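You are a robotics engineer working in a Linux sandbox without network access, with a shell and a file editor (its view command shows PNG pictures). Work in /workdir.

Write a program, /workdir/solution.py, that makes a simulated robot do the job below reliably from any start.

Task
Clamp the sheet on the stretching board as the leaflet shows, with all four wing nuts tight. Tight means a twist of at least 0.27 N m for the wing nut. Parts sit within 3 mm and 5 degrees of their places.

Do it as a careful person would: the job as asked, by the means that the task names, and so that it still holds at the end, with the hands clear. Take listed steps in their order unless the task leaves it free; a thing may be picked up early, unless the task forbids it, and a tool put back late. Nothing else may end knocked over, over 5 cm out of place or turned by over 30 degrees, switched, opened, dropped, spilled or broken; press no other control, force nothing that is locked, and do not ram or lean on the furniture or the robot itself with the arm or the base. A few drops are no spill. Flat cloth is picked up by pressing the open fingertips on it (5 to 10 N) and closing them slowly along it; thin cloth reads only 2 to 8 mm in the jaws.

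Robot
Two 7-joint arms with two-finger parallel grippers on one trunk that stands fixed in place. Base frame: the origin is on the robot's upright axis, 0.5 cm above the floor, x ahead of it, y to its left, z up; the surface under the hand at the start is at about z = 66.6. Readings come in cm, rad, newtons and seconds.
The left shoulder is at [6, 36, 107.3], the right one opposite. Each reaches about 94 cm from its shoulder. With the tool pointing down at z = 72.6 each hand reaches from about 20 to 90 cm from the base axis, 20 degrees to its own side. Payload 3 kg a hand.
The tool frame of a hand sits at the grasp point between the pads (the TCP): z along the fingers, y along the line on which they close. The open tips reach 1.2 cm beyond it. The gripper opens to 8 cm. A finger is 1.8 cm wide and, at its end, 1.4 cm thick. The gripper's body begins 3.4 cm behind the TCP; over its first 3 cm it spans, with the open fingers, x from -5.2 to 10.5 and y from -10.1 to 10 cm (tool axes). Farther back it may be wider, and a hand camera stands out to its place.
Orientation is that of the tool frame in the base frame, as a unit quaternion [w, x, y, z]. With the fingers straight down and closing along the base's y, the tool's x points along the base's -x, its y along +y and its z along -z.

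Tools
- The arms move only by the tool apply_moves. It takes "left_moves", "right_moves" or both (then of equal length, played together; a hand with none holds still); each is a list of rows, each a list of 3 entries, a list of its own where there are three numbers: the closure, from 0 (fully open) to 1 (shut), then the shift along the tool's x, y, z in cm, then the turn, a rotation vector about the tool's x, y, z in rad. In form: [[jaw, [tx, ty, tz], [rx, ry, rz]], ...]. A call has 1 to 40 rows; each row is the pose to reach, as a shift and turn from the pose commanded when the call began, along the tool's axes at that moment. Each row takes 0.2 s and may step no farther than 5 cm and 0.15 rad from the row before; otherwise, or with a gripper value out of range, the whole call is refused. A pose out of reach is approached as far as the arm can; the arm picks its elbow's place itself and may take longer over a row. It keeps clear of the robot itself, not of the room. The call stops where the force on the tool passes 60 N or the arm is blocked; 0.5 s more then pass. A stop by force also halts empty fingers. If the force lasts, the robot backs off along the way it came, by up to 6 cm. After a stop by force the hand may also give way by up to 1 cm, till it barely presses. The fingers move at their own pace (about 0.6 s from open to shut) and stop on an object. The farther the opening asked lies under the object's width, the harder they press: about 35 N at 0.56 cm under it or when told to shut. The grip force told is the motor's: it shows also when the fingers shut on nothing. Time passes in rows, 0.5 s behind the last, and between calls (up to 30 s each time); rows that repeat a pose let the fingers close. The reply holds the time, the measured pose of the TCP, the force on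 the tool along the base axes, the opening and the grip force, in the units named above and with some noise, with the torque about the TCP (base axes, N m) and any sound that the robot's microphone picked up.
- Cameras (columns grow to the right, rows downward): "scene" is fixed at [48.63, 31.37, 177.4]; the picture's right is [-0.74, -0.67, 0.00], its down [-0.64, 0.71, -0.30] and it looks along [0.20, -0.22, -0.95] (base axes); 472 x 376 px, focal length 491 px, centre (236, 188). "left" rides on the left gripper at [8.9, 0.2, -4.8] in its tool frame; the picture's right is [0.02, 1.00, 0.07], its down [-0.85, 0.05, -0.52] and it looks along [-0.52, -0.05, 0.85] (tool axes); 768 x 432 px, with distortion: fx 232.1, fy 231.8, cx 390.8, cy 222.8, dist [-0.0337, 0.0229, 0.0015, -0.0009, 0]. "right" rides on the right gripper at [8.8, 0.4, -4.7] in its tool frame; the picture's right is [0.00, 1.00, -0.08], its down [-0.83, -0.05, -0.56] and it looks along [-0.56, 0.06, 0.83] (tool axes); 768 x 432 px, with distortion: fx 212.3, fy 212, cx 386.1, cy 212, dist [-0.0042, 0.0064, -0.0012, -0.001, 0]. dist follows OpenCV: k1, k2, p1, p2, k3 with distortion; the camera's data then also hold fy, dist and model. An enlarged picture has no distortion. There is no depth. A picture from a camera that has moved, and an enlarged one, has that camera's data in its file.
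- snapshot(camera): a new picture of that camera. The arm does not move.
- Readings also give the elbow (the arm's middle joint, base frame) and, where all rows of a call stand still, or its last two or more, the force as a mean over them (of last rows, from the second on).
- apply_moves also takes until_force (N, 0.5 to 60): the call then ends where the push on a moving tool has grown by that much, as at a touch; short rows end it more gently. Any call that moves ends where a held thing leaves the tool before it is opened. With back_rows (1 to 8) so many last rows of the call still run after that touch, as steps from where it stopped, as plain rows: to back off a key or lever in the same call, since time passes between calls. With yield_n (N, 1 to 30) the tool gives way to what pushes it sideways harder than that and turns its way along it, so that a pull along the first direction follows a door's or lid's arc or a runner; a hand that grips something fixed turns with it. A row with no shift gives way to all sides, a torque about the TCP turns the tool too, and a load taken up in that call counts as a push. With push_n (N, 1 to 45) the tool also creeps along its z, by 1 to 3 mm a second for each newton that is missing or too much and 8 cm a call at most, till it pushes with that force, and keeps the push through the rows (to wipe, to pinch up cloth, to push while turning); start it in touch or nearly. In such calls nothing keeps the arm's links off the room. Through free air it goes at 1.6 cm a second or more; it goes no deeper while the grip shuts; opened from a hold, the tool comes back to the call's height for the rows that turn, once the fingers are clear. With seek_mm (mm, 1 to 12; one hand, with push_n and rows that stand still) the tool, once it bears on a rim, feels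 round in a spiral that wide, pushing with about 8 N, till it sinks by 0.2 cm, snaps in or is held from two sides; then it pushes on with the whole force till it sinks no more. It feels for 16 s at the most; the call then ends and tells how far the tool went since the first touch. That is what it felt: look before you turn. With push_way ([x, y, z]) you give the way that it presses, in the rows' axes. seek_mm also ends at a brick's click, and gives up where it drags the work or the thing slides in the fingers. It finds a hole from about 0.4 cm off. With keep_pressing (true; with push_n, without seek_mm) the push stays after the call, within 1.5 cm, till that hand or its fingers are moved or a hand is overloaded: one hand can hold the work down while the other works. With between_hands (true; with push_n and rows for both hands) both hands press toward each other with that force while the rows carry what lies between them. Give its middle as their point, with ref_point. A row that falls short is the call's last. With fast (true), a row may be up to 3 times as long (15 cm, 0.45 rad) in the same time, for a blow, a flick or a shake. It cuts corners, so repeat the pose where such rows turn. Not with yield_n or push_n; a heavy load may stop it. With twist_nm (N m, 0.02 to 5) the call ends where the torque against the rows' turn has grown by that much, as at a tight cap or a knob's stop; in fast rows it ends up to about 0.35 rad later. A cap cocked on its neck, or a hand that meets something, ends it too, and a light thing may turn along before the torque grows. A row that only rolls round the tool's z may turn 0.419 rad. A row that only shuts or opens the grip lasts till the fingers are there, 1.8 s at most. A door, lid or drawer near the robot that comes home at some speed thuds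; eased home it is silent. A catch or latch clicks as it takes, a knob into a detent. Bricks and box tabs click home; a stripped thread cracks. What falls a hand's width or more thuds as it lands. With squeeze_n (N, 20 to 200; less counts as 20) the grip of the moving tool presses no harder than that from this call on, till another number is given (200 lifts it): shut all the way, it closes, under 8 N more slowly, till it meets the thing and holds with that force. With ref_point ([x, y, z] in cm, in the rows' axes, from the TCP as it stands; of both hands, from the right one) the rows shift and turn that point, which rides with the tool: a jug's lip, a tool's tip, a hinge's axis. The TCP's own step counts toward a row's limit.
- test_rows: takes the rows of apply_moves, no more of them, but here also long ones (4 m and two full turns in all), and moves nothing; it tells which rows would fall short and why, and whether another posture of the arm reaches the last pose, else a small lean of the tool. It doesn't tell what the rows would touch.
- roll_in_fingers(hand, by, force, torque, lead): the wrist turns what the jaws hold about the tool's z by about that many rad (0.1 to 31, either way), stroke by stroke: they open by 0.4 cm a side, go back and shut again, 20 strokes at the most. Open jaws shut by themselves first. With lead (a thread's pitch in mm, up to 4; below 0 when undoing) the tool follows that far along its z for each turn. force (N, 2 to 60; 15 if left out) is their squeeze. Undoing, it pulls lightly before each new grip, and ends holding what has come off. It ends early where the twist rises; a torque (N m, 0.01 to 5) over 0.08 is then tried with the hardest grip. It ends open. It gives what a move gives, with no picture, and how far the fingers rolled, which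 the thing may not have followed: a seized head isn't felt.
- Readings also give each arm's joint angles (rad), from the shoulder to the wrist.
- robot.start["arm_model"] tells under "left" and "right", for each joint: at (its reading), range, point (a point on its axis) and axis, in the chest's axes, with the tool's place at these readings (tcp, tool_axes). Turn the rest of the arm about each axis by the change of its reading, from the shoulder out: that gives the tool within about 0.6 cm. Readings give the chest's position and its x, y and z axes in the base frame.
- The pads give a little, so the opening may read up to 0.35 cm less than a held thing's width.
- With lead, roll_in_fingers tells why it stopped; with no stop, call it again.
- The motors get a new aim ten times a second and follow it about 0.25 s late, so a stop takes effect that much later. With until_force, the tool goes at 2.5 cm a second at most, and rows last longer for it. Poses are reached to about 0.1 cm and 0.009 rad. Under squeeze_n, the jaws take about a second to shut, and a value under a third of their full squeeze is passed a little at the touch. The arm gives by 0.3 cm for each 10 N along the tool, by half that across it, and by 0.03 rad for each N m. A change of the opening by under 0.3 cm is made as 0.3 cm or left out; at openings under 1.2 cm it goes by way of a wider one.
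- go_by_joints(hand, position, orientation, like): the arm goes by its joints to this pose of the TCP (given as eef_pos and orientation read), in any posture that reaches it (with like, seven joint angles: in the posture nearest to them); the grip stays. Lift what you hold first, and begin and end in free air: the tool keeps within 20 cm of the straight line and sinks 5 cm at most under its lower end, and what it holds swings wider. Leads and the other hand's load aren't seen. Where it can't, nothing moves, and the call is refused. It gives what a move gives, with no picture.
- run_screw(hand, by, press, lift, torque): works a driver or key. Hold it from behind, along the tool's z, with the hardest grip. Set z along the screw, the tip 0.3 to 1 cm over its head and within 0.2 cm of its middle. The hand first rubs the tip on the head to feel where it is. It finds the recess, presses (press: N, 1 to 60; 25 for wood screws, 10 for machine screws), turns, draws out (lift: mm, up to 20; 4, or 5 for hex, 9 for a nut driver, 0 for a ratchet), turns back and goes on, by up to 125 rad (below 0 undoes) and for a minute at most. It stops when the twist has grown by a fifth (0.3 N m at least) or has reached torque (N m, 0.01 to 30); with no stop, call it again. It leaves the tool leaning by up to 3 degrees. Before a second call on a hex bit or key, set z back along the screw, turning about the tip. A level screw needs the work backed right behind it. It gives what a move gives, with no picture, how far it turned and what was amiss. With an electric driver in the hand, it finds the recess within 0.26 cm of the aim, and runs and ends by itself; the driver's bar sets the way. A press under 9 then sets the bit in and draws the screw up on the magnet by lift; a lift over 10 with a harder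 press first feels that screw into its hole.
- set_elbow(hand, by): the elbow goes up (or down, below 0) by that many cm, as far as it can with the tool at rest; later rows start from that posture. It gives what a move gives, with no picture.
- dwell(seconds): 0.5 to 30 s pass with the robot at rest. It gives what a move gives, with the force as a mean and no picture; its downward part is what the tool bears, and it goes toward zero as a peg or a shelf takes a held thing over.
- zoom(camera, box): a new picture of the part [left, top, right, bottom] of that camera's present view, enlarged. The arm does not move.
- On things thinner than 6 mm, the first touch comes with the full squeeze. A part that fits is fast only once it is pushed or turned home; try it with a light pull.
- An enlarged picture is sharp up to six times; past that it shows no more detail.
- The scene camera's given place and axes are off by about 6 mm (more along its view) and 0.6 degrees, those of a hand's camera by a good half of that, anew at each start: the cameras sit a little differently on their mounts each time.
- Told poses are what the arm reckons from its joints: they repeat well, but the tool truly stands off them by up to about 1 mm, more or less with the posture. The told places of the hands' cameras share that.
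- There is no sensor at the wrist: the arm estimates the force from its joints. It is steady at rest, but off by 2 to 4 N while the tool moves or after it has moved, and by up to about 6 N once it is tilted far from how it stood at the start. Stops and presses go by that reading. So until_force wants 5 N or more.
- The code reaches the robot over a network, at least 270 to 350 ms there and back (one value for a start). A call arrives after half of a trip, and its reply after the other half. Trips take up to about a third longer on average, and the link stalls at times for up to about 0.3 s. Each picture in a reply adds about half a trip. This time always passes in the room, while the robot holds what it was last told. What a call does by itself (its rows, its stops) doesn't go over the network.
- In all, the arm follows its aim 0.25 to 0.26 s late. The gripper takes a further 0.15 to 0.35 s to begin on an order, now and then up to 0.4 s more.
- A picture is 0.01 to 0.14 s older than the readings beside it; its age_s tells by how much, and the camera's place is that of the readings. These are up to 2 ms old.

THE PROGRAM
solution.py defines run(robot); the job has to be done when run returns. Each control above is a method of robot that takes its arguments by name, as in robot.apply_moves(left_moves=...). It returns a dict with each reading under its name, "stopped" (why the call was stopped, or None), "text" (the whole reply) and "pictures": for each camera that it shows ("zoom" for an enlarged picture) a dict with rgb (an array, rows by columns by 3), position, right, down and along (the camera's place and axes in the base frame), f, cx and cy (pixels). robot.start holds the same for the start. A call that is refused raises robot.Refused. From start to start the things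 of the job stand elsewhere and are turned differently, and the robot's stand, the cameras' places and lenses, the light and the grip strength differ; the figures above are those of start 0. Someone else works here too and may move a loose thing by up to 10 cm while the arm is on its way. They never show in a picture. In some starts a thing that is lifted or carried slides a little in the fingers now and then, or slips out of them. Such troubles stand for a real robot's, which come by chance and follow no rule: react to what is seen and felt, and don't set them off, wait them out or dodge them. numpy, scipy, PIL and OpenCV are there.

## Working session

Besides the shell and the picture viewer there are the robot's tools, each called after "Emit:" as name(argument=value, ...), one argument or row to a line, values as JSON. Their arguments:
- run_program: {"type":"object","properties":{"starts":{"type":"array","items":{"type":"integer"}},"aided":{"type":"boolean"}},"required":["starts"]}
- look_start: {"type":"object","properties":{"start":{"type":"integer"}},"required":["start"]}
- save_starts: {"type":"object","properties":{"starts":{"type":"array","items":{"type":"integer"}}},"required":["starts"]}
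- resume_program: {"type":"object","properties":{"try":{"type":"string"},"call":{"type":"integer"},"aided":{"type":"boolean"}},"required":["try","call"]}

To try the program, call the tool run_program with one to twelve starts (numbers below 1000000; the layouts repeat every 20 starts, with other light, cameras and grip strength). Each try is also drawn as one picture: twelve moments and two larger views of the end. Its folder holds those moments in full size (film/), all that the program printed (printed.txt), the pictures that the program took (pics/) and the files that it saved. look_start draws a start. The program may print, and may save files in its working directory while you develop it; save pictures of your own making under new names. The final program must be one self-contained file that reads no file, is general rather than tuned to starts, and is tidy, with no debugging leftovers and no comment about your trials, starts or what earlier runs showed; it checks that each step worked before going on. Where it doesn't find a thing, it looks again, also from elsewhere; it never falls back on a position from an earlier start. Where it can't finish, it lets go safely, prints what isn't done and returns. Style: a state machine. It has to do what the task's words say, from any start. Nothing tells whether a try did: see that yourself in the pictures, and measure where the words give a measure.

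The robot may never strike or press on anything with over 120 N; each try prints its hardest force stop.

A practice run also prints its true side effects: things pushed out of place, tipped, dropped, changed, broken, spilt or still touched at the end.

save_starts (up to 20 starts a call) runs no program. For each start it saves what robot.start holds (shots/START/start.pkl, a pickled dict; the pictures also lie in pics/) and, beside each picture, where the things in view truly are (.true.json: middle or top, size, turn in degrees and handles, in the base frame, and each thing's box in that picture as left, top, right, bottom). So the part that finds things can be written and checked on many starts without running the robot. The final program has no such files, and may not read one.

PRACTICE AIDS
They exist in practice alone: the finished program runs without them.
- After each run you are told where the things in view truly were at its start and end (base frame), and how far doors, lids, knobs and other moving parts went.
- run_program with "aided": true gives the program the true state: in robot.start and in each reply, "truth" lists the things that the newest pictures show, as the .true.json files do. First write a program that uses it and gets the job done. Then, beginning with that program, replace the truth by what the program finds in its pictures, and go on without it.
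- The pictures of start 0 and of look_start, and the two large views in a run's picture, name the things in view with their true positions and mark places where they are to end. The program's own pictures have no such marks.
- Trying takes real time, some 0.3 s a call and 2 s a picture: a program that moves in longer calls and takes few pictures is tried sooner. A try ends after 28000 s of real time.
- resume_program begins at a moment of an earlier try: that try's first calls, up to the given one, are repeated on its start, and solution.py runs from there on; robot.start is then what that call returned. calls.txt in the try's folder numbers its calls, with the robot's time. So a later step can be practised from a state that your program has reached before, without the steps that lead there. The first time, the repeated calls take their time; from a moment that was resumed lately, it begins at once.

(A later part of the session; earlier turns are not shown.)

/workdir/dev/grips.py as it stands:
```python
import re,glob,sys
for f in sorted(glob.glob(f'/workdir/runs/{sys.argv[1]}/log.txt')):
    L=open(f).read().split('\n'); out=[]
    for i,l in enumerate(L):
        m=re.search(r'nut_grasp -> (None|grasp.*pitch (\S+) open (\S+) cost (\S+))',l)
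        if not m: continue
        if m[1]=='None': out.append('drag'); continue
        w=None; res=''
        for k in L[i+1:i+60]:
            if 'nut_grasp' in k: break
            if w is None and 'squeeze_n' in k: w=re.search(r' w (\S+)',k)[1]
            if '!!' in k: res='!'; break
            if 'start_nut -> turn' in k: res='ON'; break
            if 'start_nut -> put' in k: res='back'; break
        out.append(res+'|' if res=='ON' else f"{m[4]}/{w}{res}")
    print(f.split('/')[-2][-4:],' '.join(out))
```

Emit:
run_program(
  starts=[342,347],
  aided=true,
)

```text
start 342: the program ran to its end; ended at 1989 s after 892 calls; force stops 0; side effects: none; picture: runs/037_start342/film.png
truly, at the start (base frame, cm): stretching board middle [51.4, 12.7, 82.5], turned -146.0 degrees; short clamp bar middle [43.9, 43.6, 81.5], turned -155.0 degrees; long clamp bar middle [48.1, 40.4, 81.5], turned -152.0 degrees; short clamp bar middle [59.2, -17.1, 81.5], turned 173.0 degrees; long clamp bar middle [57.0, -9.1, 81.5], turned -171.0 degrees; wing nut middle [39.7, 56.8, 80.9], turned -167.0 degrees; wing nut middle [53.5, 55.8, 81.5], turned 143.0 degrees; wing nut middle [51.6, -36.0, 80.9], turned 78.0 degrees; wing nut middle [66.4, -32.0, 80.9], turned -150.0 degrees; wing nut tray middle [58.4, -16.8, 80.8], turned -80.0 degrees; clamp bar tray middle [44.8, 45.2, 80.8], turned -66.0 degrees
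truly, at the end (base frame, cm): stretching board middle [51.8, 13.3, 82.5], turned -149.0 degrees; short clamp bar middle [63.8, 20.4, 82.9], turned 121.0 degrees; long clamp bar middle [46.8, 21.9, 82.9], turned -149.0 degrees; short clamp bar middle [39.8, 6.2, 82.9], turned -59.0 degrees; long clamp bar middle [56.8, 4.8, 82.9], turned -149.0 degrees; wing nut middle [58.7, 28.9, 84.7], turned -91.0 degrees; wing nut middle [68.8, 11.9, 84.7], turned -14.0 degrees; wing nut middle [44.9, -2.3, 84.7], turned 59.0 degrees; wing nut middle [34.8, 14.7, 84.7], turned 128.0 degrees; clamp bar tray middle [44.8, 45.2, 80.8], turned -66.0 degrees; wing nut tray middle [58.4, -16.8, 80.8], turned -80.0 degrees
seat_bar: stopped in row 8 (right hand): the held thing left the tool; the commanded pose is now the measured one
check_bar: the bar isn't on its studs
put_down: stopped in row 20 (left hand): the held thing left the tool; the commanded pose is now the measured one
AFTER stud 0: held 0.46 N m, true yaw -91.0 -> -91.0, 12 steps
AFTER stud 1: held 0.49 N m, true yaw -11.0 -> -14.0, 16 steps
AFTER stud 2: held 0.35 N m, true yaw 59.0 -> 59.0, 12 steps
AFTER stud 3: held 0.48 N m, true yaw 128.0 -> 128.0, 13 steps
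Done: all four bars are in place and all four wing nuts are tight.

start 347: the program ran to its end; ended at 1937 s after 860 calls; force stops 0; side effects: none; picture: runs/037_start347/film.png
truly, at the start (base frame, cm): stretching board middle [50.7, 5.9, 66.4], turned 83.0 degrees; short clamp bar middle [47.2, 31.6, 65.7], turned -177.0 degrees; long clamp bar middle [48.2, 25.7, 65.7], turned 4.0 degrees; short clamp bar middle [43.1, -27.8, 65.7], turned -167.0 degrees; long clamp bar middle [44.0, -21.8, 65.7], turned -173.0 degrees; wing nut middle [61.2, 31.1, 65.7], turned 81.0 degrees; wing nut middle [46.3, 37.4, 65.7], turned -169.0 degrees; wing nut middle [56.6, -28.1, 65.7], turned -26.0 degrees; wing nut middle [49.3, -38.9, 65.2], turned 26.0 degrees; clamp bar tray middle [49.3, 31.8, 65.1], turned -90.0 degrees; wing nut tray middle [44.2, -26.1, 65.1], turned -83.0 degrees; stretcher leaflet middle [78.0, 4.7, 76.1], turned -105.0 degrees
truly, at the end (base frame, cm): stretching board middle [51.0, 6.2, 66.4], turned 83.0 degrees; short clamp bar middle [52.5, 17.9, 66.8], turned 173.0 degrees; long clamp bar middle [42.7, 7.2, 66.8], turned -97.0 degrees; short clamp bar middle [49.5, -5.6, 66.8], turned 173.0 degrees; long clamp bar middle [59.4, 5.1, 66.8], turned -97.0 degrees; wing nut middle [60.8, 16.8, 68.3], turned -130.0 degrees; wing nut middle [41.2, -4.5, 68.3], turned -112.0 degrees; wing nut middle [57.9, -6.6, 68.3], turned -150.0 degrees; wing nut middle [44.1, 18.9, 68.3], turned 47.0 degrees; clamp bar tray middle [49.3, 31.7, 65.1], turned -89.0 degrees; wing nut tray middle [44.3, -26.1, 65.1], turned -83.0 degrees; sample pan tin middle [48.3, -69.6, 66.4], turned -18.0 degrees
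truly, parts that move: teal mailer left inner wall turns from 90 (shut) to 0 (open) degrees: -0 at the start, -0 to -0 on the way, -0 at the end; teal mailer left wall top turns from 90 (shut) to 0 (open) degrees: -0 at the start, -0 to -0 on the way, -0 at the end; teal mailer left outer wall turns from 90 (shut) to 0 (open) degrees: -0 at the start, -0 to -0 on the way, -0 at the end; teal mailer left back ear turns from 90 (shut) to 0 (open) degrees: 0 at the start, 0 to 0 on the way, 0 at the end
AFTER stud 0: held 0.66 N m, true yaw 46.0 -> 47.0, 14 steps
AFTER stud 1: held 0.66 N m, true yaw -130.0 -> -130.0, 14 steps
AFTER stud 2: held 0.51 N m, true yaw -150.0 -> -150.0, 14 steps
AFTER stud 3: held 0.59 N m, true yaw -111.0 -> -112.0, 14 steps
Done: all four bars are in place and all four wing nuts are tight.
```

```bash
cd /workdir && cp tmp/solution_035.py solution.py && grep -h "held_twist" runs/03[1-7]_*/log.txt | sed 's/.*held_twist -> //' | awk '{print $1}' | sort -n | awk '{a[NR]=$1} END {print "n",NR,"min",a[1],"p5",a[int(NR*.05)],"median",a[int(NR/2)],"max",a[NR]}'; grep -h TEXT runs/03[1-7]_*/log.txt | sed 's/.*TEXT //; s/[0-9.]\+/N/g' | cut -c1-60 | sort | uniq -c | sort -rn | head -8; grep -c "measure_nut -> None" runs/037_*/log.txt; python3 dev/grips.py '037_*'
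```

```text
n 113 min 0.07 p5 0.31 median 0.81 max 3.51
     14 right hand out of reach, approached as far as the arm can: r
      4 left hand out of reach, approached as far as the arm can: ro
      1 the right tool went since the first touch: [N, -N, -N]
      1 the left tool went since the first touch: [-N, N, -N]
runs/037_start342/log.txt:0
runs/037_start347/log.txt:0
t342 1.14/3.78! 2.40/1.18 1.19/3.88 0.52/3.77 ON| 1.47/3.89 0.67/3.76 ON| 0.78/3.88 ON| 0.56/3.88 ON|
t347 2.40/1.15 1.15/3.26 0.51/3.18 ON| 0.85/3.18 ON| 2.42/1.11 0.52/3.18 ON| 1.19/3.29 0.59/3.18 ON|
```

```bash
cd /workdir && cmp solution.py tmp/solution_035.py && echo same && wc -l solution.py && grep -nE "open\(|pickle|truth|imwrite|\.save\(|np\.load|start [0-9]+|trial|debug" solution.py | head -20; ls; ls -d runs/* tries/* 2>/dev/null | tail -30
```

```text
same
2407 solution.py
dev
mk.sh
pics
runs
shots
solution.py
src
start0
tmp
runs/033_start265
runs/033_start285
runs/033_start305
runs/034_start225
runs/034_start245
runs/034_start265
runs/034_start285
runs/034_start305
runs/035_start330
runs/035_start331
runs/035_start332
runs/035_start333
runs/035_start334
runs/035_start335
runs/035_start336
runs/035_start337
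runs/035_start338
runs/035_start339
runs/036_start340
runs/036_start341
runs/036_start342
runs/036_start343
runs/036_start344
runs/036_start345
runs/036_start346
runs/036_start347
runs/036_start348
runs/036_start349
runs/037_start342
runs/037_start347
```

```bash
cd /workdir && sed -n 1,120p solution.py && python -m pyflakes solution.py 2>/dev/null | head; grep -n "^def \|^class \|^    def " solution.py | wc -l
```

```text
"""Clamp the sheet on the stretching board as the leaflet shows.

The two short bars go over the corner studs first, then the two long ones; a wing nut is then screwed onto each
stud and tightened while the other hand holds the board. Everything is found by fitting the kit's shapes to the
cameras' pictures. `Job`, at the end of this file, is the state machine. Units are cm, rad, N and N m.
"""
import itertools
from collections import namedtuple

import cv2
import numpy as np
from scipy.optimize import least_squares
from scipy.spatial.transform import Rotation

# ------------------------------------------------------------------ geometry

HANDS = ("left", "right")
SIDE = {"left": 1, "right": -1}
OTHER = {"left": "right", "right": "left"}
UP = np.array([0.0, 0.0, 1.0])
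STILL = np.zeros(3)
FINGERS_DOWN = np.diag([-1.0, 1.0, -1.0])
TIP = 1.2  # how far the fingertips reach beyond the TCP
WRIST = 20.7  # how far the wrist lies behind it


def norm(v):
    return float(np.linalg.norm(v))


def unit(v):
    return np.asarray(v, float) / max(norm(v), 1e-9)


def flat(v):
    return np.array([v[0], v[1], 0.0])


def at_height(p, z):
    return np.array([p[0], p[1], z], float)


def heading(angle):
    return np.array([np.cos(angle), np.sin(angle), 0.0])


def bearing(v):
    return float(np.arctan2(v[1], v[0]))


def wrap(angle, period=2 * np.pi):
    return (angle + period / 2) % period - period / 2


def turn(vector):
    return cv2.Rodrigues(np.asarray(vector, float))[0]


def turn_vector(matrix):
    return Rotation.from_matrix(matrix).as_rotvec()


def tool_axes(yaw, pitch=0.0, roll=0.0):
    """Fingers down, the camera looking along yaw; a positive pitch raises the camera."""
    return turn(UP * yaw) @ FINGERS_DOWN @ turn([roll, pitch, 0.0])


def box(xs, ys, zs):
    return np.array(list(itertools.product(xs, ys, zs)), float)


def ring(radius, z, count=24):
    a = np.arange(count) * 2 * np.pi / count
    return np.column_stack([radius * np.cos(a), radius * np.sin(a), np.full(count, z)])


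def placed(parts, origin, axes):
    return [origin + part @ axes.T for part in parts]


def meeting_point(rays):
    """The point nearest to all (origin, direction) rays, and its largest miss."""
    across = [np.eye(3) - np.outer(d, d) for _, d in rays]
    point = np.linalg.lstsq(sum(across), sum(a @ o for a, (o, _) in zip(across, rays)), rcond=None)[0]
    return point, max(norm(a @ (point - o)) for a, (o, _) in zip(across, rays))


# ------------------------------------------------------------------ pictures

GLARE = 235  # a picture shows little where all its colours are brighter than this


class View:
    """A picture as a pinhole view. `fix` corrects the told camera pose, in the camera's axes."""

    def __init__(self, picture, fix=np.zeros(6)):
        self.rgb = np.ascontiguousarray(picture["rgb"], np.uint8)
        self.size = np.array(self.rgb.shape[1::-1])
        self.focal = np.array([picture["f"], picture.get("fy", picture["f"])], float)
        self.centre = np.array([picture["cx"], picture["cy"]]) - 0.5
        self.free = np.ones(self.rgb.shape[:2], np.uint8)
        if picture.get("dist") is not None:
            k = np.array([[self.focal[0], 0, self.centre[0]], [0, self.focal[1], self.centre[1]], [0, 0, 1]])
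            maps = cv2.initUndistortRectifyMap(
                k, np.asarray(picture["dist"], float), None, k, tuple(self.size), cv2.CV_32FC1)
            self.rgb = cv2.remap(self.rgb, *maps, cv2.INTER_CUBIC, borderMode=cv2.BORDER_REPLICATE)
            self.free = cv2.remap(self.free, *maps, cv2.INTER_NEAREST)
        self.smooth = cv2.GaussianBlur(self.rgb.astype(np.float32), (0, 0), 0.9)
        self.told_place = np.array(picture["position"], float)
        self.told_axes = Rotation.from_matrix(
            np.column_stack([picture[name] for name in ("right", "down", "along")])).as_matrix()
        self.correct(fix)

    def correct(self, fix):
        self.place = self.told_place + self.told_axes @ fix[:3]
        self.axes = self.told_axes @ turn(fix[3:])

    def depth(self, points):
        return (np.asarray(points) - self.place) @ self.axes[:, 2]

254
```

Emit:
run_program(
  starts=[350,351,352,353,354,355,356,357,358,365],
)

```text
start 350: the program ran to its end; ended at 1744 s after 768 calls; force stops 0; side effects: none; picture: runs/038_start350/film.png
truly, at the start (base frame, cm): stretching board middle [58.8, 18.8, 76.2], turned -13.0 degrees; short clamp bar middle [62.0, 50.5, 75.3], turned 167.0 degrees; long clamp bar middle [56.8, 40.8, 75.3], turned -171.0 degrees; short clamp bar middle [61.8, -7.3, 75.3], turned 169.0 degrees; long clamp bar middle [64.1, -1.5, 75.3], turned 173.0 degrees; wing nut middle [67.3, 38.6, 74.9], turned 115.0 degrees; wing nut middle [48.1, 50.8, 75.2], turned 133.0 degrees; wing nut middle [61.9, -11.8, 75.2], turned -10.0 degrees; wing nut middle [72.9, -19.5, 74.6], turned 125.0 degrees; wing nut tray middle [63.4, -6.6, 74.5], turned -88.0 degrees; clamp bar tray middle [57.6, 47.5, 74.5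], turned -80.0 degrees
truly, at the end (base frame, cm): stretching board middle [59.3, 18.8, 76.2], turned -16.0 degrees; short clamp bar middle [47.4, 22.3, 76.6], turned 74.0 degrees; long clamp bar middle [61.8, 27.3, 76.6], turned 164.0 degrees; short clamp bar middle [71.1, 15.3, 76.6], turned -106.0 degrees; long clamp bar middle [56.9, 10.4, 76.6], turned -16.0 degrees; wing nut middle [73.5, 23.8, 78.4], turned 4.0 degrees; wing nut middle [45.0, 13.8, 78.4], turned 178.0 degrees; wing nut middle [68.7, 7.0, 78.4], turned -123.0 degrees; wing nut middle [49.9, 30.7, 78.4], turned 87.0 degrees; clamp bar tray middle [57.4, 47.7, 74.5], turned -80.0 degrees; wing nut tray middle [63.4, -6.6, 74.5], turned -88.0 degrees
truly, parts that move: teal mailer left inner wall turns from 90 (shut) to 0 (open) degrees: -0 at the start, -0 to -0 on the way, -0 at the end
Done: all four bars are in place and all four wing nuts are tight.

start 351: the program ran to its end; ended at 1705 s after 734 calls; force stops 0; side effects: none; picture: runs/038_start351/film.png
truly, at the start (base frame, cm): stretching board middle [60.2, -9.5, 84.2], turned 175.0 degrees; short clamp bar middle [57.1, 19.4, 83.2], turned 171.0 degrees; long clamp bar middle [58.1, 13.3, 83.2], turned -11.0 degrees; short clamp bar middle [54.3, -43.1, 83.2], turned 163.0 degrees; long clamp bar middle [53.9, -36.2, 83.2], turned 169.0 degrees; wing nut middle [47.0, 31.7, 82.5], turned 149.0 degrees; wing nut middle [53.1, 33.5, 82.5], turned 65.0 degrees; wing nut middle [51.4, -47.7, 83.2], turned -5.0 degrees; wing nut middle [61.3, -53.7, 83.2], turned 164.0 degrees; clamp bar tray middle [59.4, 18.8, 82.4], turned -94.0 degrees; wing nut tray middle [53.3, -43.9, 82.4], turned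 -101.0 degrees; stretcher leaflet middle [89.3, -18.8, 96.7], turned -94.0 degrees
truly, at the end (base frame, cm): stretching board middle [60.5, -9.1, 84.2], turned 173.0 degrees; short clamp bar middle [47.1, -7.5, 84.7], turned 83.0 degrees; long clamp bar middle [61.5, 0.4, 84.7], turned -7.0 degrees; short clamp bar middle [73.9, -10.8, 84.7], turned 83.0 degrees; long clamp bar middle [59.3, -18.7, 84.7], turned 173.0 degrees; wing nut middle [48.3, 1.9, 86.5], turned -138.0 degrees; wing nut middle [74.9, -1.2, 86.5], turned 151.0 degrees; wing nut middle [72.7, -20.2, 86.5], turned 57.0 degrees; wing nut middle [46.0, -17.0, 86.5], turned -39.0 degrees; wing nut tray middle [53.1, -43.9, 82.4], turned -101.0 degrees; clamp bar tray middle [59.4, 18.8, 82.4], turned -94.0 degrees
calibrate: the sheet's rim doesn't show clearly
fetch_bar: the short part is no longer where it was seen
Done: all four bars are in place and all four wing nuts are tight.

start 352: the program ran to its end; ended at 2182 s after 963 calls; force stops 0; side effects: none; picture: runs/038_start352/film.png
truly, at the start (base frame, cm): stretching board middle [45.7, 6.4, 86.0], turned 87.0 degrees; short clamp bar middle [51.8, 38.8, 84.9], turned -176.0 degrees; long clamp bar middle [51.9, 31.1, 84.9], turned 9.0 degrees; short clamp bar middle [43.7, -25.4, 84.9], turned 163.0 degrees; long clamp bar middle [44.7, -15.0, 84.9], turned -1.0 degrees; wing nut middle [52.8, 44.8, 84.8], turned 93.0 degrees; wing nut middle [66.2, 45.8, 84.8], turned -101.0 degrees; wing nut middle [57.9, -31.5, 84.8], turned 89.0 degrees; wing nut middle [41.1, -45.3, 84.1], turned -57.0 degrees; wing nut tray middle [45.1, -23.3, 84.1], turned -93.0 degrees; clamp bar tray middle [52.7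, 37.4, 84.1], turned -85.0 degrees; stretcher leaflet middle [81.7, 0.7, 98.5], turned -98.0 degrees
truly, at the end (base frame, cm): stretching board middle [46.1, 6.4, 86.0], turned 85.0 degrees; short clamp bar middle [47.2, 20.2, 86.5], turned 175.0 degrees; long clamp bar middle [36.2, 7.3, 86.5], turned -95.0 degrees; short clamp bar middle [44.8, -7.5, 86.5], turned 175.0 degrees; long clamp bar middle [56.0, 5.5, 86.5], turned 85.0 degrees; wing nut middle [57.2, 19.4, 88.6], turned -180.0 degrees; wing nut middle [37.4, 21.1, 88.6], turned -8.0 degrees; wing nut middle [54.7, -8.3, 88.5], turned -9.0 degrees; wing nut middle [35.0, -6.6, 88.6], turned -145.0 degrees; clamp bar tray middle [52.7, 37.4, 84.1], turned -85.0 degrees; wing nut tray middle [45.1, -23.3, 84.1], turned -93.0 degrees
fetch_bar: the long part is no longer where it was seen
put_down: stopped in row 25 (left hand): the held thing left the tool; the commanded pose is now the measured one
plan_nut: the nut part is no longer where it was seen
Done: all four bars are in place and all four wing nuts are tight.

start 353: the program ran to its end; ended at 1849 s after 808 calls; force stops 0; side effects: none; picture: runs/038_start353/film.png
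truly, at the start (base frame, cm): stretching board middle [41.9, 19.6, 93.4], turned 106.0 degrees; short clamp bar middle [37.5, 49.0, 92.3], turned 176.0 degrees; long clamp bar middle [36.5, 41.4, 92.3], turned -173.0 degrees; short clamp bar middle [49.6, -15.3, 92.3], turned -160.0 degrees; long clamp bar middle [48.3, -9.5, 92.3], turned -159.0 degrees; wing nut middle [29.4, 55.1, 92.2], turned -63.0 degrees; wing nut middle [44.1, 52.7, 92.2], turned -132.0 degrees; wing nut middle [50.4, -30.2, 91.5], turned 26.0 degrees; wing nut middle [50.0, -1.6, 91.5], turned -113.0 degrees; clamp bar tray middle [37.5, 49.0, 91.5], turned -84.0 degrees; wing nut tray middle [50.9, -15.8, 91.5], turned -71.0 degrees; stretcher leaflet middle [78.9, 18.6, 105.8], turned -80.0 degrees
truly, at the end (base frame, cm): stretching board middle [42.2, 19.8, 93.4], turned 104.0 degrees; short clamp bar middle [38.9, 32.4, 93.9], turned -165.0 degrees; long clamp bar middle [51.2, 22.1, 93.9], turned 104.0 degrees; short clamp bar middle [45.4, 7.1, 93.9], turned -166.0 degrees; long clamp bar middle [33.2, 17.4, 93.9], turned -76.0 degrees; wing nut middle [47.9, 34.7, 95.9], turned -125.0 degrees; wing nut middle [36.5, 4.9, 95.9], turned -116.0 degrees; wing nut middle [30.0, 30.1, 95.9], turned -136.0 degrees; wing nut middle [54.4, 9.5, 95.9], turned -134.0 degrees; wing nut tray middle [50.9, -15.8, 91.5], turned -71.0 degrees; clamp bar tray middle [37.6, 49.0, 91.5], turned -83.0 degrees
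truly, parts that move: teal mailer left inner wall turns from 90 (shut) to 0 (open) degrees: -0 at the start, -0 to -0 on the way, -0 at the end; teal mailer left wall top turns from 90 (shut) to 0 (open) degrees: -0 at the start, -0 to -0 on the way, -0 at the end
put_down: stopped in row 9 (left hand): the held thing left the tool; the commanded pose is now the measured one
Done: all four bars are in place and all four wing nuts are tight.

start 354: the program ran to its end; ended at 2414 s after 1029 calls; force stops 1, the hardest at 74 N; side effects: none; picture: runs/038_start354/film.png
truly, at the start (base frame, cm): stretching board middle [49.1, -1.5, 83.9], turned -94.0 degrees; short clamp bar middle [38.8, 36.6, 82.9], turned -148.0 degrees; long clamp bar middle [45.1, 26.9, 82.9], turned -168.0 degrees; short clamp bar middle [48.8, -31.7, 82.9], turned -179.0 degrees; long clamp bar middle [52.4, -25.9, 82.9], turned 175.0 degrees; wing nut middle [56.1, 40.8, 82.8], turned -76.0 degrees; wing nut middle [52.3, 20.7, 82.1], turned 8.0 degrees; wing nut middle [31.3, -6.9, 82.1], turned 72.0 degrees; wing nut middle [34.6, -42.1, 82.1], turned -106.0 degrees; clamp bar tray middle [43.7, 33.3, 82.1], turned -87.0 degrees; wing nut tray middle [50.2, -30.9, 82.1], turned -100.0 degrees; stretcher leaflet middle [80.2, -0.4, 96.2], turned -80.0 degrees
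truly, at the end (base frame, cm): stretching board middle [48.9, -1.3, 83.9], turned -94.0 degrees; short clamp bar middle [49.9, 11.5, 84.4], turned 175.0 degrees; long clamp bar middle [39.8, -0.6, 84.4], turned -95.0 degrees; short clamp bar middle [48.0, -14.2, 84.4], turned 176.0 degrees; long clamp bar middle [58.1, -2.1, 84.4], turned -94.0 degrees; wing nut middle [38.8, -13.5, 86.2], turned -83.0 degrees; wing nut middle [59.0, 10.8, 86.2], turned -59.0 degrees; wing nut middle [57.0, -14.8, 86.2], turned -94.0 degrees; wing nut middle [40.8, 12.2, 86.2], turned 102.0 degrees; clamp bar tray middle [43.6, 33.4, 82.1], turned -87.0 degrees; wing nut tray middle [50.2, -30.9, 82.1], turned -100.0 degrees; sample pan tin middle [65.4, -72.8, 83.7], turned -28.0 degrees
plan_nut: a finger came down on something
plan_nut: the wing nut has gone from the board
plan_nut: the jaws missed the part
plan_nut: a finger came down on something
put_down: stopped in row 13 (right hand): the held thing left the tool; the commanded pose is now the measured one
Done: all four bars are in place and all four wing nuts are tight.

start 355: the program ran to its end; ended at 2056 s after 905 calls; force stops 0; side effects: none; picture: runs/038_start355/film.png
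truly, at the start (base frame, cm): stretching board middle [60.0, 7.6, 70.7], turned 14.0 degrees; short clamp bar middle [61.3, 35.5, 69.9], turned 165.0 degrees; long clamp bar middle [61.2, 29.4, 69.9], turned 174.0 degrees; short clamp bar middle [59.3, -19.1, 69.9], turned -180.0 degrees; long clamp bar middle [60.9, -15.2, 69.9], turned 179.0 degrees; wing nut middle [62.6, 47.9, 69.4], turned 172.0 degrees; wing nut middle [54.0, 46.5, 69.4], turned -55.0 degrees; wing nut middle [63.2, -36.0, 69.4], turned 69.0 degrees; wing nut middle [64.9, -28.1, 69.9], turned -1.0 degrees; wing nut tray middle [58.5, -20.8, 69.3], turned -100.0 degrees; clamp bar tray middle [61.5, 33.6, 69.3], turned -86.0 degrees
truly, at the end (base frame, cm): stretching board middle [60.3, 7.8, 70.7], turned 13.0 degrees; short clamp bar middle [71.8, 10.4, 71.1], turned 103.0 degrees; long clamp bar middle [58.4, 16.0, 71.1], turned -167.0 degrees; short clamp bar middle [48.8, 5.1, 71.1], turned -77.0 degrees; long clamp bar middle [62.2, -0.4, 71.1], turned -167.0 degrees; wing nut middle [70.0, 18.6, 72.7], turned -21.0 degrees; wing nut middle [47.0, 13.4, 72.7], turned 39.0 degrees; wing nut middle [50.7, -3.0, 72.7], turned -42.0 degrees; wing nut middle [73.7, 2.2, 72.7], turned -148.0 degrees; wing nut tray middle [58.5, -20.9, 69.3], turned -100.0 degrees; clamp bar tray middle [61.5, 33.6, 69.3], turned -86.0 degrees; sample pan tin middle [56.0, -63.1, 68.0], turned -19.0 degrees
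fetch_bar: stopped in row 4 (left hand): the held thing left the tool; the commanded pose is now the measured one
check_bar: the bar isn't on its studs
fetch_bar: stopped in row 4 (left hand): the held thing left the tool; the commanded pose is now the measured one
check_bar: the bar isn't on its studs
plan_nut: the wing nut has gone from the board
put_down: stopped in row 11 (left hand): the held thing left the tool; the commanded pose is now the measured one
plan_nut: stopped in row 3 (left hand): the held thing left the tool; the commanded pose is now the measured one
Done: all four bars are in place and all four wing nuts are tight.

start 356: the program ran to its end; ended at 1694 s after 736 calls; force stops 0; side effects: none; picture: runs/038_start356/film.png
truly, at the start (base frame, cm): stretching board middle [50.2, 6.4, 60.4], turned 6.0 degrees; short clamp bar middle [53.4, 39.6, 59.6], turned 176.0 degrees; long clamp bar middle [51.8, 33.0, 59.6], turned 162.0 degrees; short clamp bar middle [56.0, -18.8, 59.6], turned 166.0 degrees; long clamp bar middle [56.9, -12.7, 59.6], turned 176.0 degrees; wing nut middle [35.7, 46.4, 59.1], turned 77.0 degrees; wing nut middle [41.8, 43.6, 59.6], turned 19.0 degrees; wing nut middle [59.1, -6.3, 59.1], turned -69.0 degrees; wing nut middle [55.3, -34.1, 59.1], turned -172.0 degrees; clamp bar tray middle [51.6, 37.4, 59.0], turned -91.0 degrees; wing nut tray middle [57.3, -18.1, 59.0], turned -99.0 degrees; stretcher leaflet middle [81.9, 9.0, 69.8], turned -81.0 degrees
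truly, at the end (base frame, cm): stretching board middle [50.6, 6.7, 60.4], turned 5.0 degrees; short clamp bar middle [39.1, 5.7, 60.8], turned 95.0 degrees; long clamp bar middle [49.9, 14.8, 60.8], turned -175.0 degrees; short clamp bar middle [62.0, 7.6, 60.8], turned -85.0 degrees; long clamp bar middle [51.3, -1.5, 60.8], turned -175.0 degrees; wing nut middle [38.4, 13.8, 62.3], turned -73.0 degrees; wing nut middle [61.2, 15.8, 62.3], turned 35.0 degrees; wing nut middle [39.9, -2.4, 62.3], turned -140.0 degrees; wing nut middle [62.7, -0.4, 62.3], turned 116.0 degrees; clamp bar tray middle [51.6, 37.4, 59.0], turned -91.0 degrees; wing nut tray middle [57.3, -18.1, 59.0], turned -99.0 degrees; sample pan tin middle [66.0, -59.0, 63.5], turned 0.0 degrees; teal mailer left inner wall middle [65.2, -69.2, 62.9], turned to -0.0 degrees (shut 90.0, open 0.0)
truly, parts that move: teal mailer left inner wall turns from 90 (shut) to 0 (open) degrees: -0 at the start, -0 to -0 on the way, -0 at the end; teal mailer left wall top turns from 90 (shut) to 0 (open) degrees: -0 at the start, -0 to -0 on the way, -0 at the end
fetch_bar: stopped in row 4 (left hand): the held thing left the tool; the commanded pose is now the measured one
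check_bar: the bar isn't on its studs
put_down: stopped in row 17 (left hand): the held thing left the tool; the commanded pose is now the measured one
Done: all four bars are in place and all four wing nuts are tight.

start 357: the program ran to its end; ended at 1499 s after 650 calls; force stops 0; side effects: none; picture: runs/038_start357/film.png
truly, at the start (base frame, cm): stretching board middle [64.2, 1.1, 72.3], turned 176.0 degrees; short clamp bar middle [70.0, 26.5, 71.4], turned -179.0 degrees; long clamp bar middle [70.3, 20.3, 71.4], turned 179.0 degrees; short clamp bar middle [62.2, -24.9, 71.4], turned -11.0 degrees; long clamp bar middle [64.7, -17.8, 71.4], turned -179.0 degrees; wing nut middle [71.6, 32.3, 71.3], turned 77.0 degrees; wing nut middle [75.7, 38.0, 70.7], turned -15.0 degrees; wing nut middle [68.0, -40.1, 70.7], turned 162.0 degrees; wing nut middle [50.6, -38.9, 70.7], turned 144.0 degrees; wing nut tray middle [64.7, -25.0, 70.7], turned -92.0 degrees; clamp bar tray middle [71.7, 25.7, 70.7], turned -90.0 degrees; stretcher leaflet middle [94.4, -5.2, 83.0], turned -100.0 degrees
truly, at the end (base frame, cm): stretching board middle [64.7, 1.1, 72.3], turned 172.0 degrees; short clamp bar middle [76.8, -0.7, 72.7], turned 82.0 degrees; long clamp bar middle [66.0, 9.7, 72.7], turned 172.0 degrees; short clamp bar middle [52.6, 2.9, 72.7], turned 82.0 degrees; long clamp bar middle [63.4, -7.5, 72.7], turned 172.0 degrees; wing nut middle [78.0, 8.0, 74.5], turned -170.0 degrees; wing nut middle [53.8, 11.5, 74.5], turned -93.0 degrees; wing nut middle [75.5, -9.2, 74.5], turned -121.0 degrees; wing nut middle [51.3, -5.7, 74.5], turned -180.0 degrees; wing nut tray middle [64.7, -25.0, 70.7], turned -92.0 degrees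; sample pan tin middle [59.0, -66.9, 72.9], turned -38.0 degrees; clamp bar tray middle [72.2, 25.6, 70.7], turned -90.0 degrees
truly, parts that move: teal mailer left front ear turns from 90 (shut) to 0 (open) degrees: -0 at the start, -0 to -0 on the way, -0 at the end
Done: all four bars are in place and all four wing nuts are tight.

start 358: the program ran to its end; ended at 1697 s after 754 calls; force stops 0; side effects: none; picture: runs/038_start358/film.png
truly, at the start (base frame, cm): stretching board middle [53.7, -7.0, 80.5], turned 79.0 degrees; short clamp bar middle [54.8, 22.7, 79.5], turned -11.0 degrees; long clamp bar middle [50.1, 16.3, 79.5], turned -11.0 degrees; short clamp bar middle [56.9, -37.1, 79.5], turned 3.0 degrees; long clamp bar middle [58.1, -30.9, 79.5], turned -177.0 degrees; wing nut middle [49.8, 38.3, 78.7], turned 40.0 degrees; wing nut middle [57.4, 38.2, 78.7], turned -68.0 degrees; wing nut middle [69.6, -42.3, 79.4], turned -84.0 degrees; wing nut middle [63.8, -40.4, 79.4], turned 177.0 degrees; wing nut tray middle [55.9, -36.1, 78.7], turned -86.0 degrees; clamp bar tray middle [52.9, 22.9, 78.7], turned -101.0 degrees; stretcher leaflet middle [83.7, -1.7, 92.7], turned -89.0 degrees
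truly, at the end (base frame, cm): stretching board middle [53.6, -7.0, 80.5], turned 78.0 degrees; short clamp bar middle [56.2, 5.6, 81.0], turned -12.0 degrees; long clamp bar middle [44.7, -5.1, 81.0], turned -102.0 degrees; short clamp bar middle [51.0, -19.6, 81.0], turned -12.0 degrees; long clamp bar middle [62.6, -8.9, 81.0], turned -102.0 degrees; wing nut middle [47.3, 7.3, 82.8], turned -11.0 degrees; wing nut middle [42.2, -17.7, 82.8], turned 155.0 degrees; wing nut middle [60.0, -21.4, 82.8], turned -37.0 degrees; wing nut middle [65.1, 3.7, 82.8], turned 153.0 degrees; clamp bar tray middle [52.9, 22.9, 78.7], turned -101.0 degrees; wing nut tray middle [55.8, -36.1, 78.7], turned -86.0 degrees; sample pan tin middle [59.8, -84.2, 83.0], turned -55.0 degrees
Done: all four bars are in place and all four wing nuts are tight.

start 365: the program ran to its end; ended at 2611 s after 1116 calls; force stops 0; side effects: none; picture: runs/038_start365/film.png
truly, at the start (base frame, cm): stretching board middle [79.5, 3.6, 81.2], turned -125.0 degrees; short clamp bar middle [96.3, 30.3, 80.3], turned -29.0 degrees; long clamp bar middle [90.9, 24.2, 80.3], turned 141.0 degrees; short clamp bar middle [61.3, -20.8, 80.3], turned -31.0 degrees; long clamp bar middle [65.7, -15.0, 80.3], turned 134.0 degrees; wing nut middle [93.0, 16.7, 79.7], turned 56.0 degrees; wing nut middle [96.3, 36.1, 80.2], turned -111.0 degrees; wing nut middle [72.2, -14.6, 79.6], turned -35.0 degrees; wing nut middle [65.1, -29.3, 80.2], turned -174.0 degrees; wing nut tray middle [60.3, -19.7, 79.5], turned -131.0 degrees
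truly, at the end (base frame, cm): stretching board middle [77.9, 4.9, 81.2], turned -125.0 degrees; short clamp bar middle [85.4, 15.6, 81.6], turned -35.0 degrees; long clamp bar middle [85.5, -0.5, 81.6], turned -125.0 degrees; short clamp bar middle [70.3, -5.8, 81.6], turned -35.0 degrees; long clamp bar middle [70.2, 10.3, 81.6], turned 55.0 degrees; wing nut middle [77.9, -11.2, 83.4], turned 155.0 degrees; wing nut middle [77.8, 20.9, 83.4], turned -27.0 degrees; wing nut middle [93.0, 10.2, 83.4], turned 15.0 degrees; wing nut middle [62.7, -0.4, 83.4], turned -26.0 degrees; wing nut tray middle [59.9, -20.1, 79.5], turned -132.0 degrees; sample pan tin middle [34.1, -62.0, 75.0], turned -53.0 degrees
check_bar: the bar isn't on its studs
plan_nut: stopped in row 4 (left hand): the held thing left the tool; the commanded pose is now the measured one
plan_nut: stopped in row 4 (left hand): the held thing left the tool; the commanded pose is now the measured one
plan_nut: stopped in row 4 (right hand): the held thing left the tool; the commanded pose is now the measured one
turn_nut: the jaws aren't on the nut's hub
Done: all four bars are in place and all four wing nuts are tight.
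```

View /workdir/runs/038_start354/film.png

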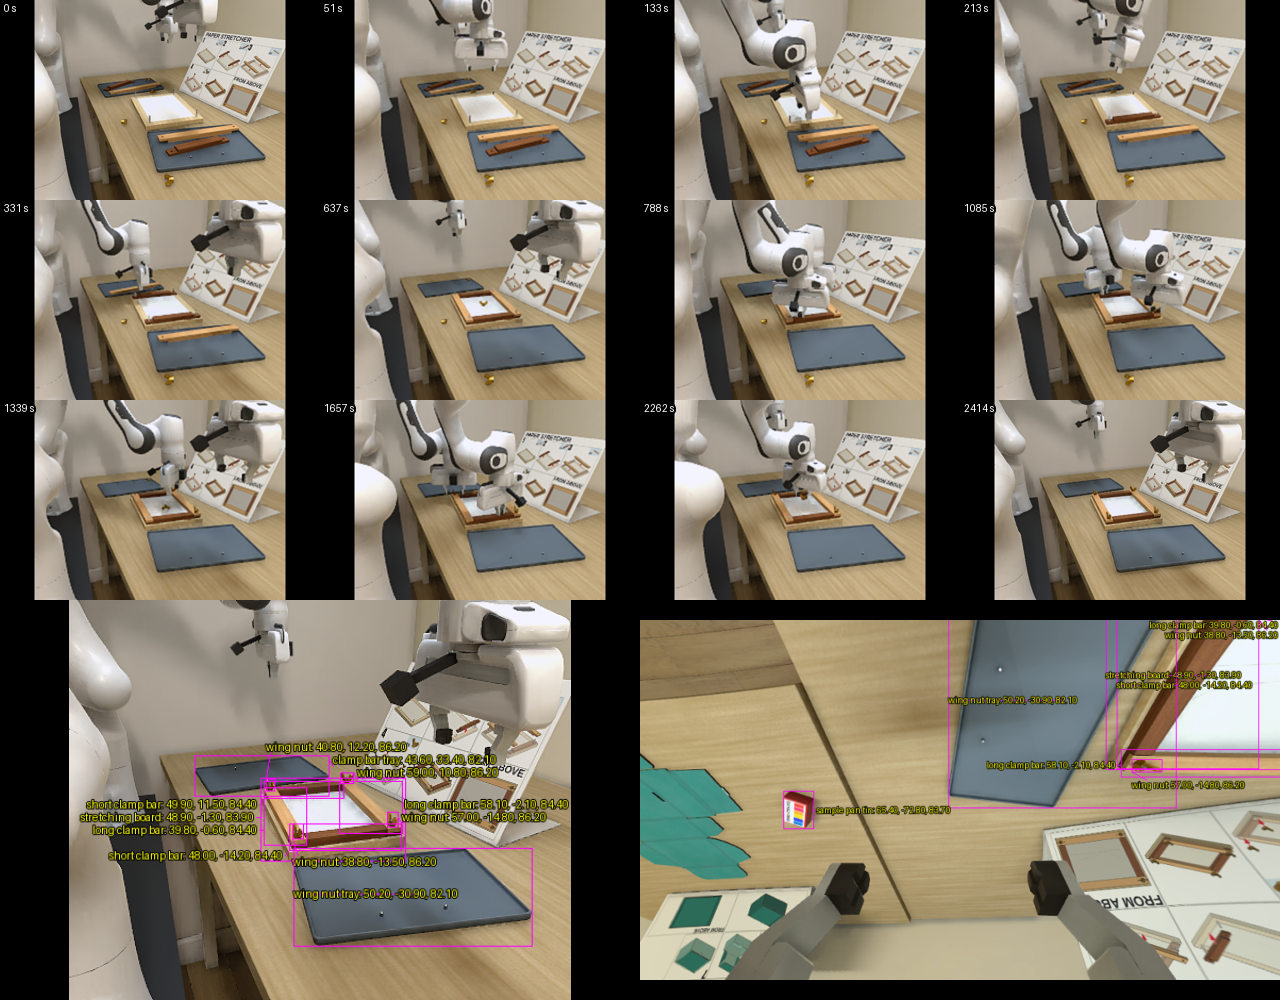

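View /workdir/runs/038_start365/film.png

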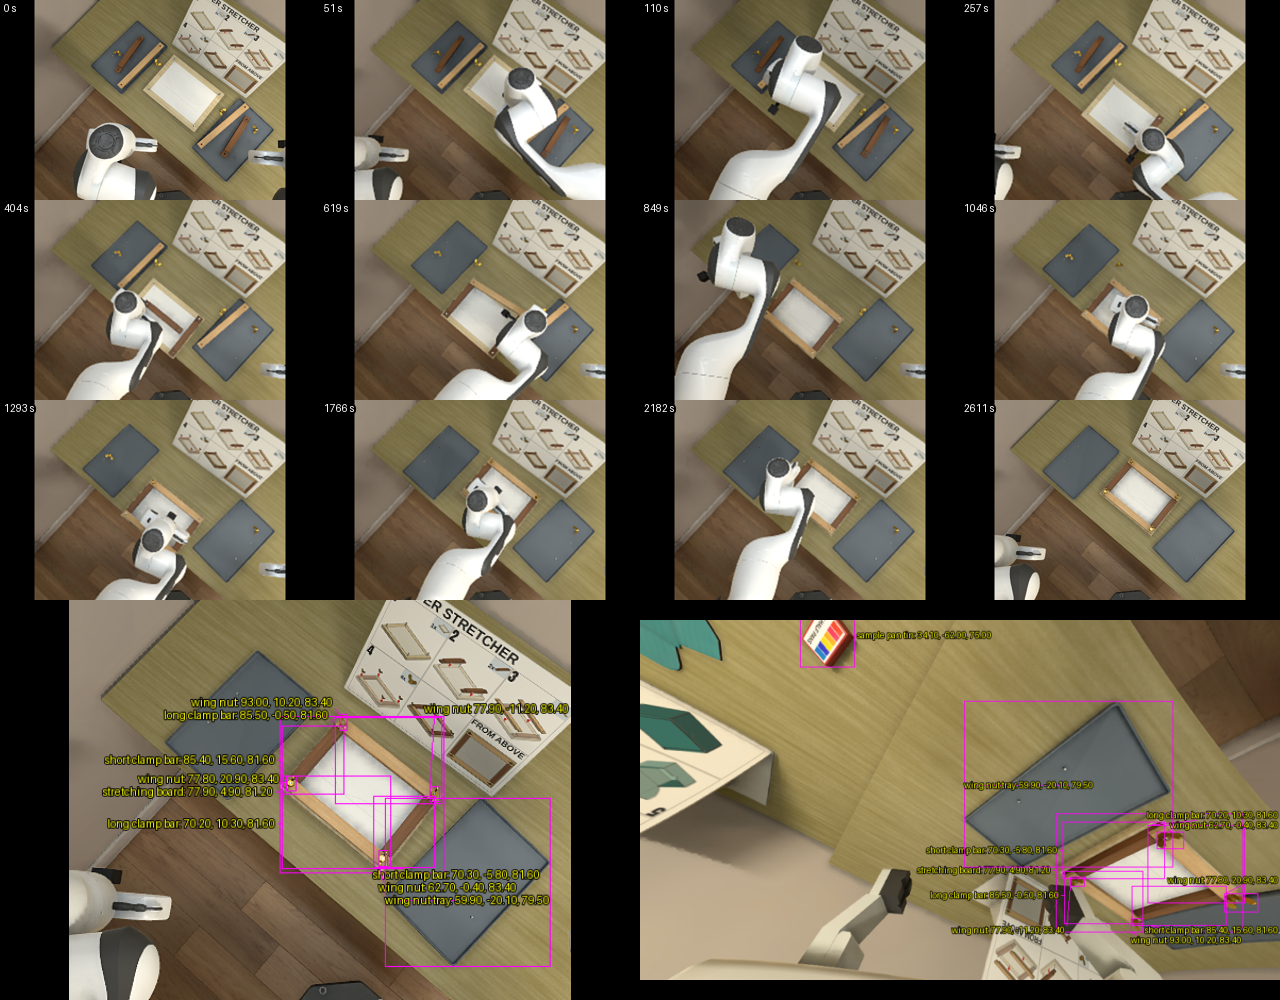

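```bash
cd /workdir && cmp solution.py tmp/solution_035.py && echo same && ls runs/038_start354 && grep -n -i "force\b.*passe\|stopped" runs/038_start354/calls.txt | grep -iv "twist\|grown" | head -20; for d in runs/038_start*; do echo $d crack=$(grep -ci crack $d/calls.txt) thud=$(grep -ci thud $d/calls.txt); done
python - <<'E'
import numpy as np
# board (x,y,turn), short bars, long bars, nut heights, copied from the run's true end states
E={350:((59.3,18.8,-16),[(47.4,22.3,74),(71.1,15.3,-106)],[(61.8,27.3,164),(56.9,10.4,-16)],[(73.5,23.8),(45,13.8),(68.7,7),(49.9,30.7)]),
351:((60.5,-9.1,173),[(47.1,-7.5,83),(73.9,-10.8,83)],[(61.5,.4,-7),(59.3,-18.7,173)],[(48.3,1.9),(74.9,-1.2),(72.7,-20.2),(46,-17)]),
352:((46.1,6.4,85),[(47.2,20.2,175),(44.8,-7.5,175)],[(36.2,7.3,-95),(56,5.5,85)],[(57.2,19.4),(37.4,21.1),(54.7,-8.3),(35,-6.6)]),
353:((42.2,19.8,104),[(38.9,32.4,-165),(45.4,7.1,-166)],[(51.2,22.1,104),(33.2,17.4,-76)],[(47.9,34.7),(36.5,4.9),(30,30.1),(54.4,9.5)]),
354:((48.9,-1.3,-94),[(49.9,11.5,175),(48,-14.2,176)],[(39.8,-.6,-95),(58.1,-2.1,-94)],[(38.8,-13.5),(59,10.8),(57,-14.8),(40.8,12.2)]),
355:((60.3,7.8,13),[(71.8,10.4,103),(48.8,5.1,-77)],[(58.4,16,-167),(62.2,-.4,-167)],[(70,18.6),(47,13.4),(50.7,-3),(73.7,2.2)]),
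356:((50.6,6.7,5),[(39.1,5.7,95),(62,7.6,-85)],[(49.9,14.8,-175),(51.3,-1.5,-175)],[(38.4,13.8),(61.2,15.8),(39.9,-2.4),(62.7,-.4)]),
357:((64.7,1.1,172),[(76.8,-.7,82),(52.6,2.9,82)],[(66,9.7,172),(63.4,-7.5,172)],[(78,8),(53.8,11.5),(75.5,-9.2),(51.3,-5.7)]),
358:((53.6,-7,78),[(56.2,5.6,-12),(51,-19.6,-12)],[(44.7,-5.1,-102),(62.6,-8.9,-102)],[(47.3,7.3),(42.2,-17.7),(60,-21.4),(65.1,3.7)]),
365:((77.9,4.9,-125),[(85.4,15.6,-35),(70.3,-5.8,-35)],[(85.5,-.5,-125),(70.2,10.3,55)],[(77.9,-11.2),(77.8,20.9),(93,10.2),(62.7,-.4)])}
import itertools
for s,(b,sh,lo,nu) in E.items():
    nu=np.array(nu); mids=[(a+c)/2 for a,c in itertools.combinations(nu,2)]
    off=max(min(np.hypot(*(np.array(x[:2])-m)) for m in mids) for x in sh+lo)
    ang=max(abs((x[2]-b[2]+45)%90-45) for x in sh+lo)
    print(s,'bar off its two studs %.1f mm'%(off*10),'angle',ang,'nuts centre off board %.1f mm'%(10*np.hypot(*(nu.mean(0)-b[:2]))))
E
```

```text
same
calls.txt
film
film.png
pics
printed.txt
solution.py
runs/038_start350 crack=0 thud=0
runs/038_start351 crack=0 thud=0
runs/038_start352 crack=0 thud=0
runs/038_start353 crack=0 thud=0
runs/038_start354 crack=0 thud=0
runs/038_start355 crack=0 thud=0
runs/038_start356 crack=0 thud=0
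runs/038_start357 crack=0 thud=0
runs/038_start358 crack=0 thud=0
runs/038_start365 crack=0 thud=0
350 bar off its two studs 1.1 mm angle 0 nuts centre off board 0.4 mm
351 bar off its two studs 1.4 mm angle 0 nuts centre off board 0.4 mm
352 bar off its two studs 1.1 mm angle 0 nuts centre off board 0.2 mm
353 bar off its two studs 1.1 mm angle 1 nuts centre off board 0.0 mm
354 bar off its two studs 1.4 mm angle 1 nuts centre off board 0.3 mm
355 bar off its two studs 1.1 mm angle 0 nuts centre off board 0.5 mm
356 bar off its two studs 1.1 mm angle 0 nuts centre off board 0.5 mm
357 bar off its two studs 1.1 mm angle 0 nuts centre off board 0.7 mm
358 bar off its two studs 1.1 mm angle 0 nuts centre off board 0.6 mm
365 bar off its two studs 0.7 mm angle 0 nuts centre off board 0.6 mm
```

```bash
cd /workdir && head -12 runs/038_start354/calls.txt | cut -c1-250; echo ...; sed -E 's/[-0-9.]+/N/g' runs/038_start354/calls.txt | cut -c1-170 | sort | uniq -c | sort -rn | head -40; echo; cat runs/038_start354/printed.txt; echo; for d in runs/035_* runs/036_* runs/038_*; do echo "$(basename $d) slip=$(grep -c 'left the tool' $d/printed.txt) finger=$(grep -c 'finger came down' $d/printed.txt) studs=$(grep -c "isn't on its studs" $d/printed.txt) done=$(grep -c '^Done' $d/printed.txt) same=$(cmp -s $d/solution.py solution.py && echo y || echo n)"; done
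```

```text
1 0.2 s snapshot
2 0.8 s snapshot
3 1.3 s snapshot
4 5.3 s apply_moves
5 10.2 s apply_moves
6 10.6 s zoom
7 14.9 s apply_moves
8 15.2 s zoom
9 19.3 s apply_moves
10 19.6 s zoom
11 23.7 s apply_moves
12 24.0 s zoom
...
    730 N N s apply_moves
    165 N N s zoom
     67 N N s snapshot
     59 N N s test_rows
      8 N N s set_elbow

plan_nut: a finger came down on something
plan_nut: the wing nut has gone from the board
plan_nut: the jaws missed the part
plan_nut: a finger came down on something
put_down: stopped in row 13 (right hand): the held thing left the tool; the commanded pose is now the measured one
Done: all four bars are in place and all four wing nuts are tight.

035_start330 slip=2 finger=1 studs=1 done=1 same=y
035_start331 slip=0 finger=0 studs=0 done=1 same=y
035_start332 slip=0 finger=0 studs=0 done=1 same=y
035_start333 slip=0 finger=0 studs=0 done=1 same=y
035_start334 slip=1 finger=0 studs=0 done=1 same=y
035_start335 slip=2 finger=0 studs=0 done=1 same=y
035_start336 slip=1 finger=0 studs=0 done=1 same=y
035_start337 slip=1 finger=0 studs=1 done=1 same=y
035_start338 slip=1 finger=0 studs=0 done=1 same=y
035_start339 slip=0 finger=0 studs=0 done=1 same=y
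036_start340 slip=0 finger=0 studs=0 done=1 same=y
036_start341 slip=1 finger=1 studs=1 done=1 same=y
036_start342 slip=1 finger=0 studs=0 done=1 same=y
036_start343 slip=2 finger=0 studs=1 done=1 same=y
036_start344 slip=0 finger=1 studs=0 done=1 same=y
036_start345 slip=0 finger=0 studs=1 done=1 same=y
036_start346 slip=0 finger=0 studs=0 done=1 same=y
036_start347 slip=0 finger=0 studs=0 done=1 same=y
036_start348 slip=0 finger=0 studs=0 done=1 same=y
036_start349 slip=0 finger=0 studs=1 done=1 same=y
038_start350 slip=0 finger=0 studs=0 done=1 same=y
038_start351 slip=0 finger=0 studs=0 done=1 same=y
038_start352 slip=1 finger=0 studs=0 done=1 same=y
038_start353 slip=1 finger=0 studs=0 done=1 same=y
038_start354 slip=1 finger=2 studs=0 done=1 same=y
038_start355 slip=4 finger=0 studs=2 done=1 same=y
038_start356 slip=2 finger=0 studs=1 done=1 same=y
038_start357 slip=0 finger=0 studs=0 done=1 same=y
038_start358 slip=0 finger=0 studs=0 done=1 same=y
038_start365 slip=3 finger=0 studs=1 done=1 same=y
```

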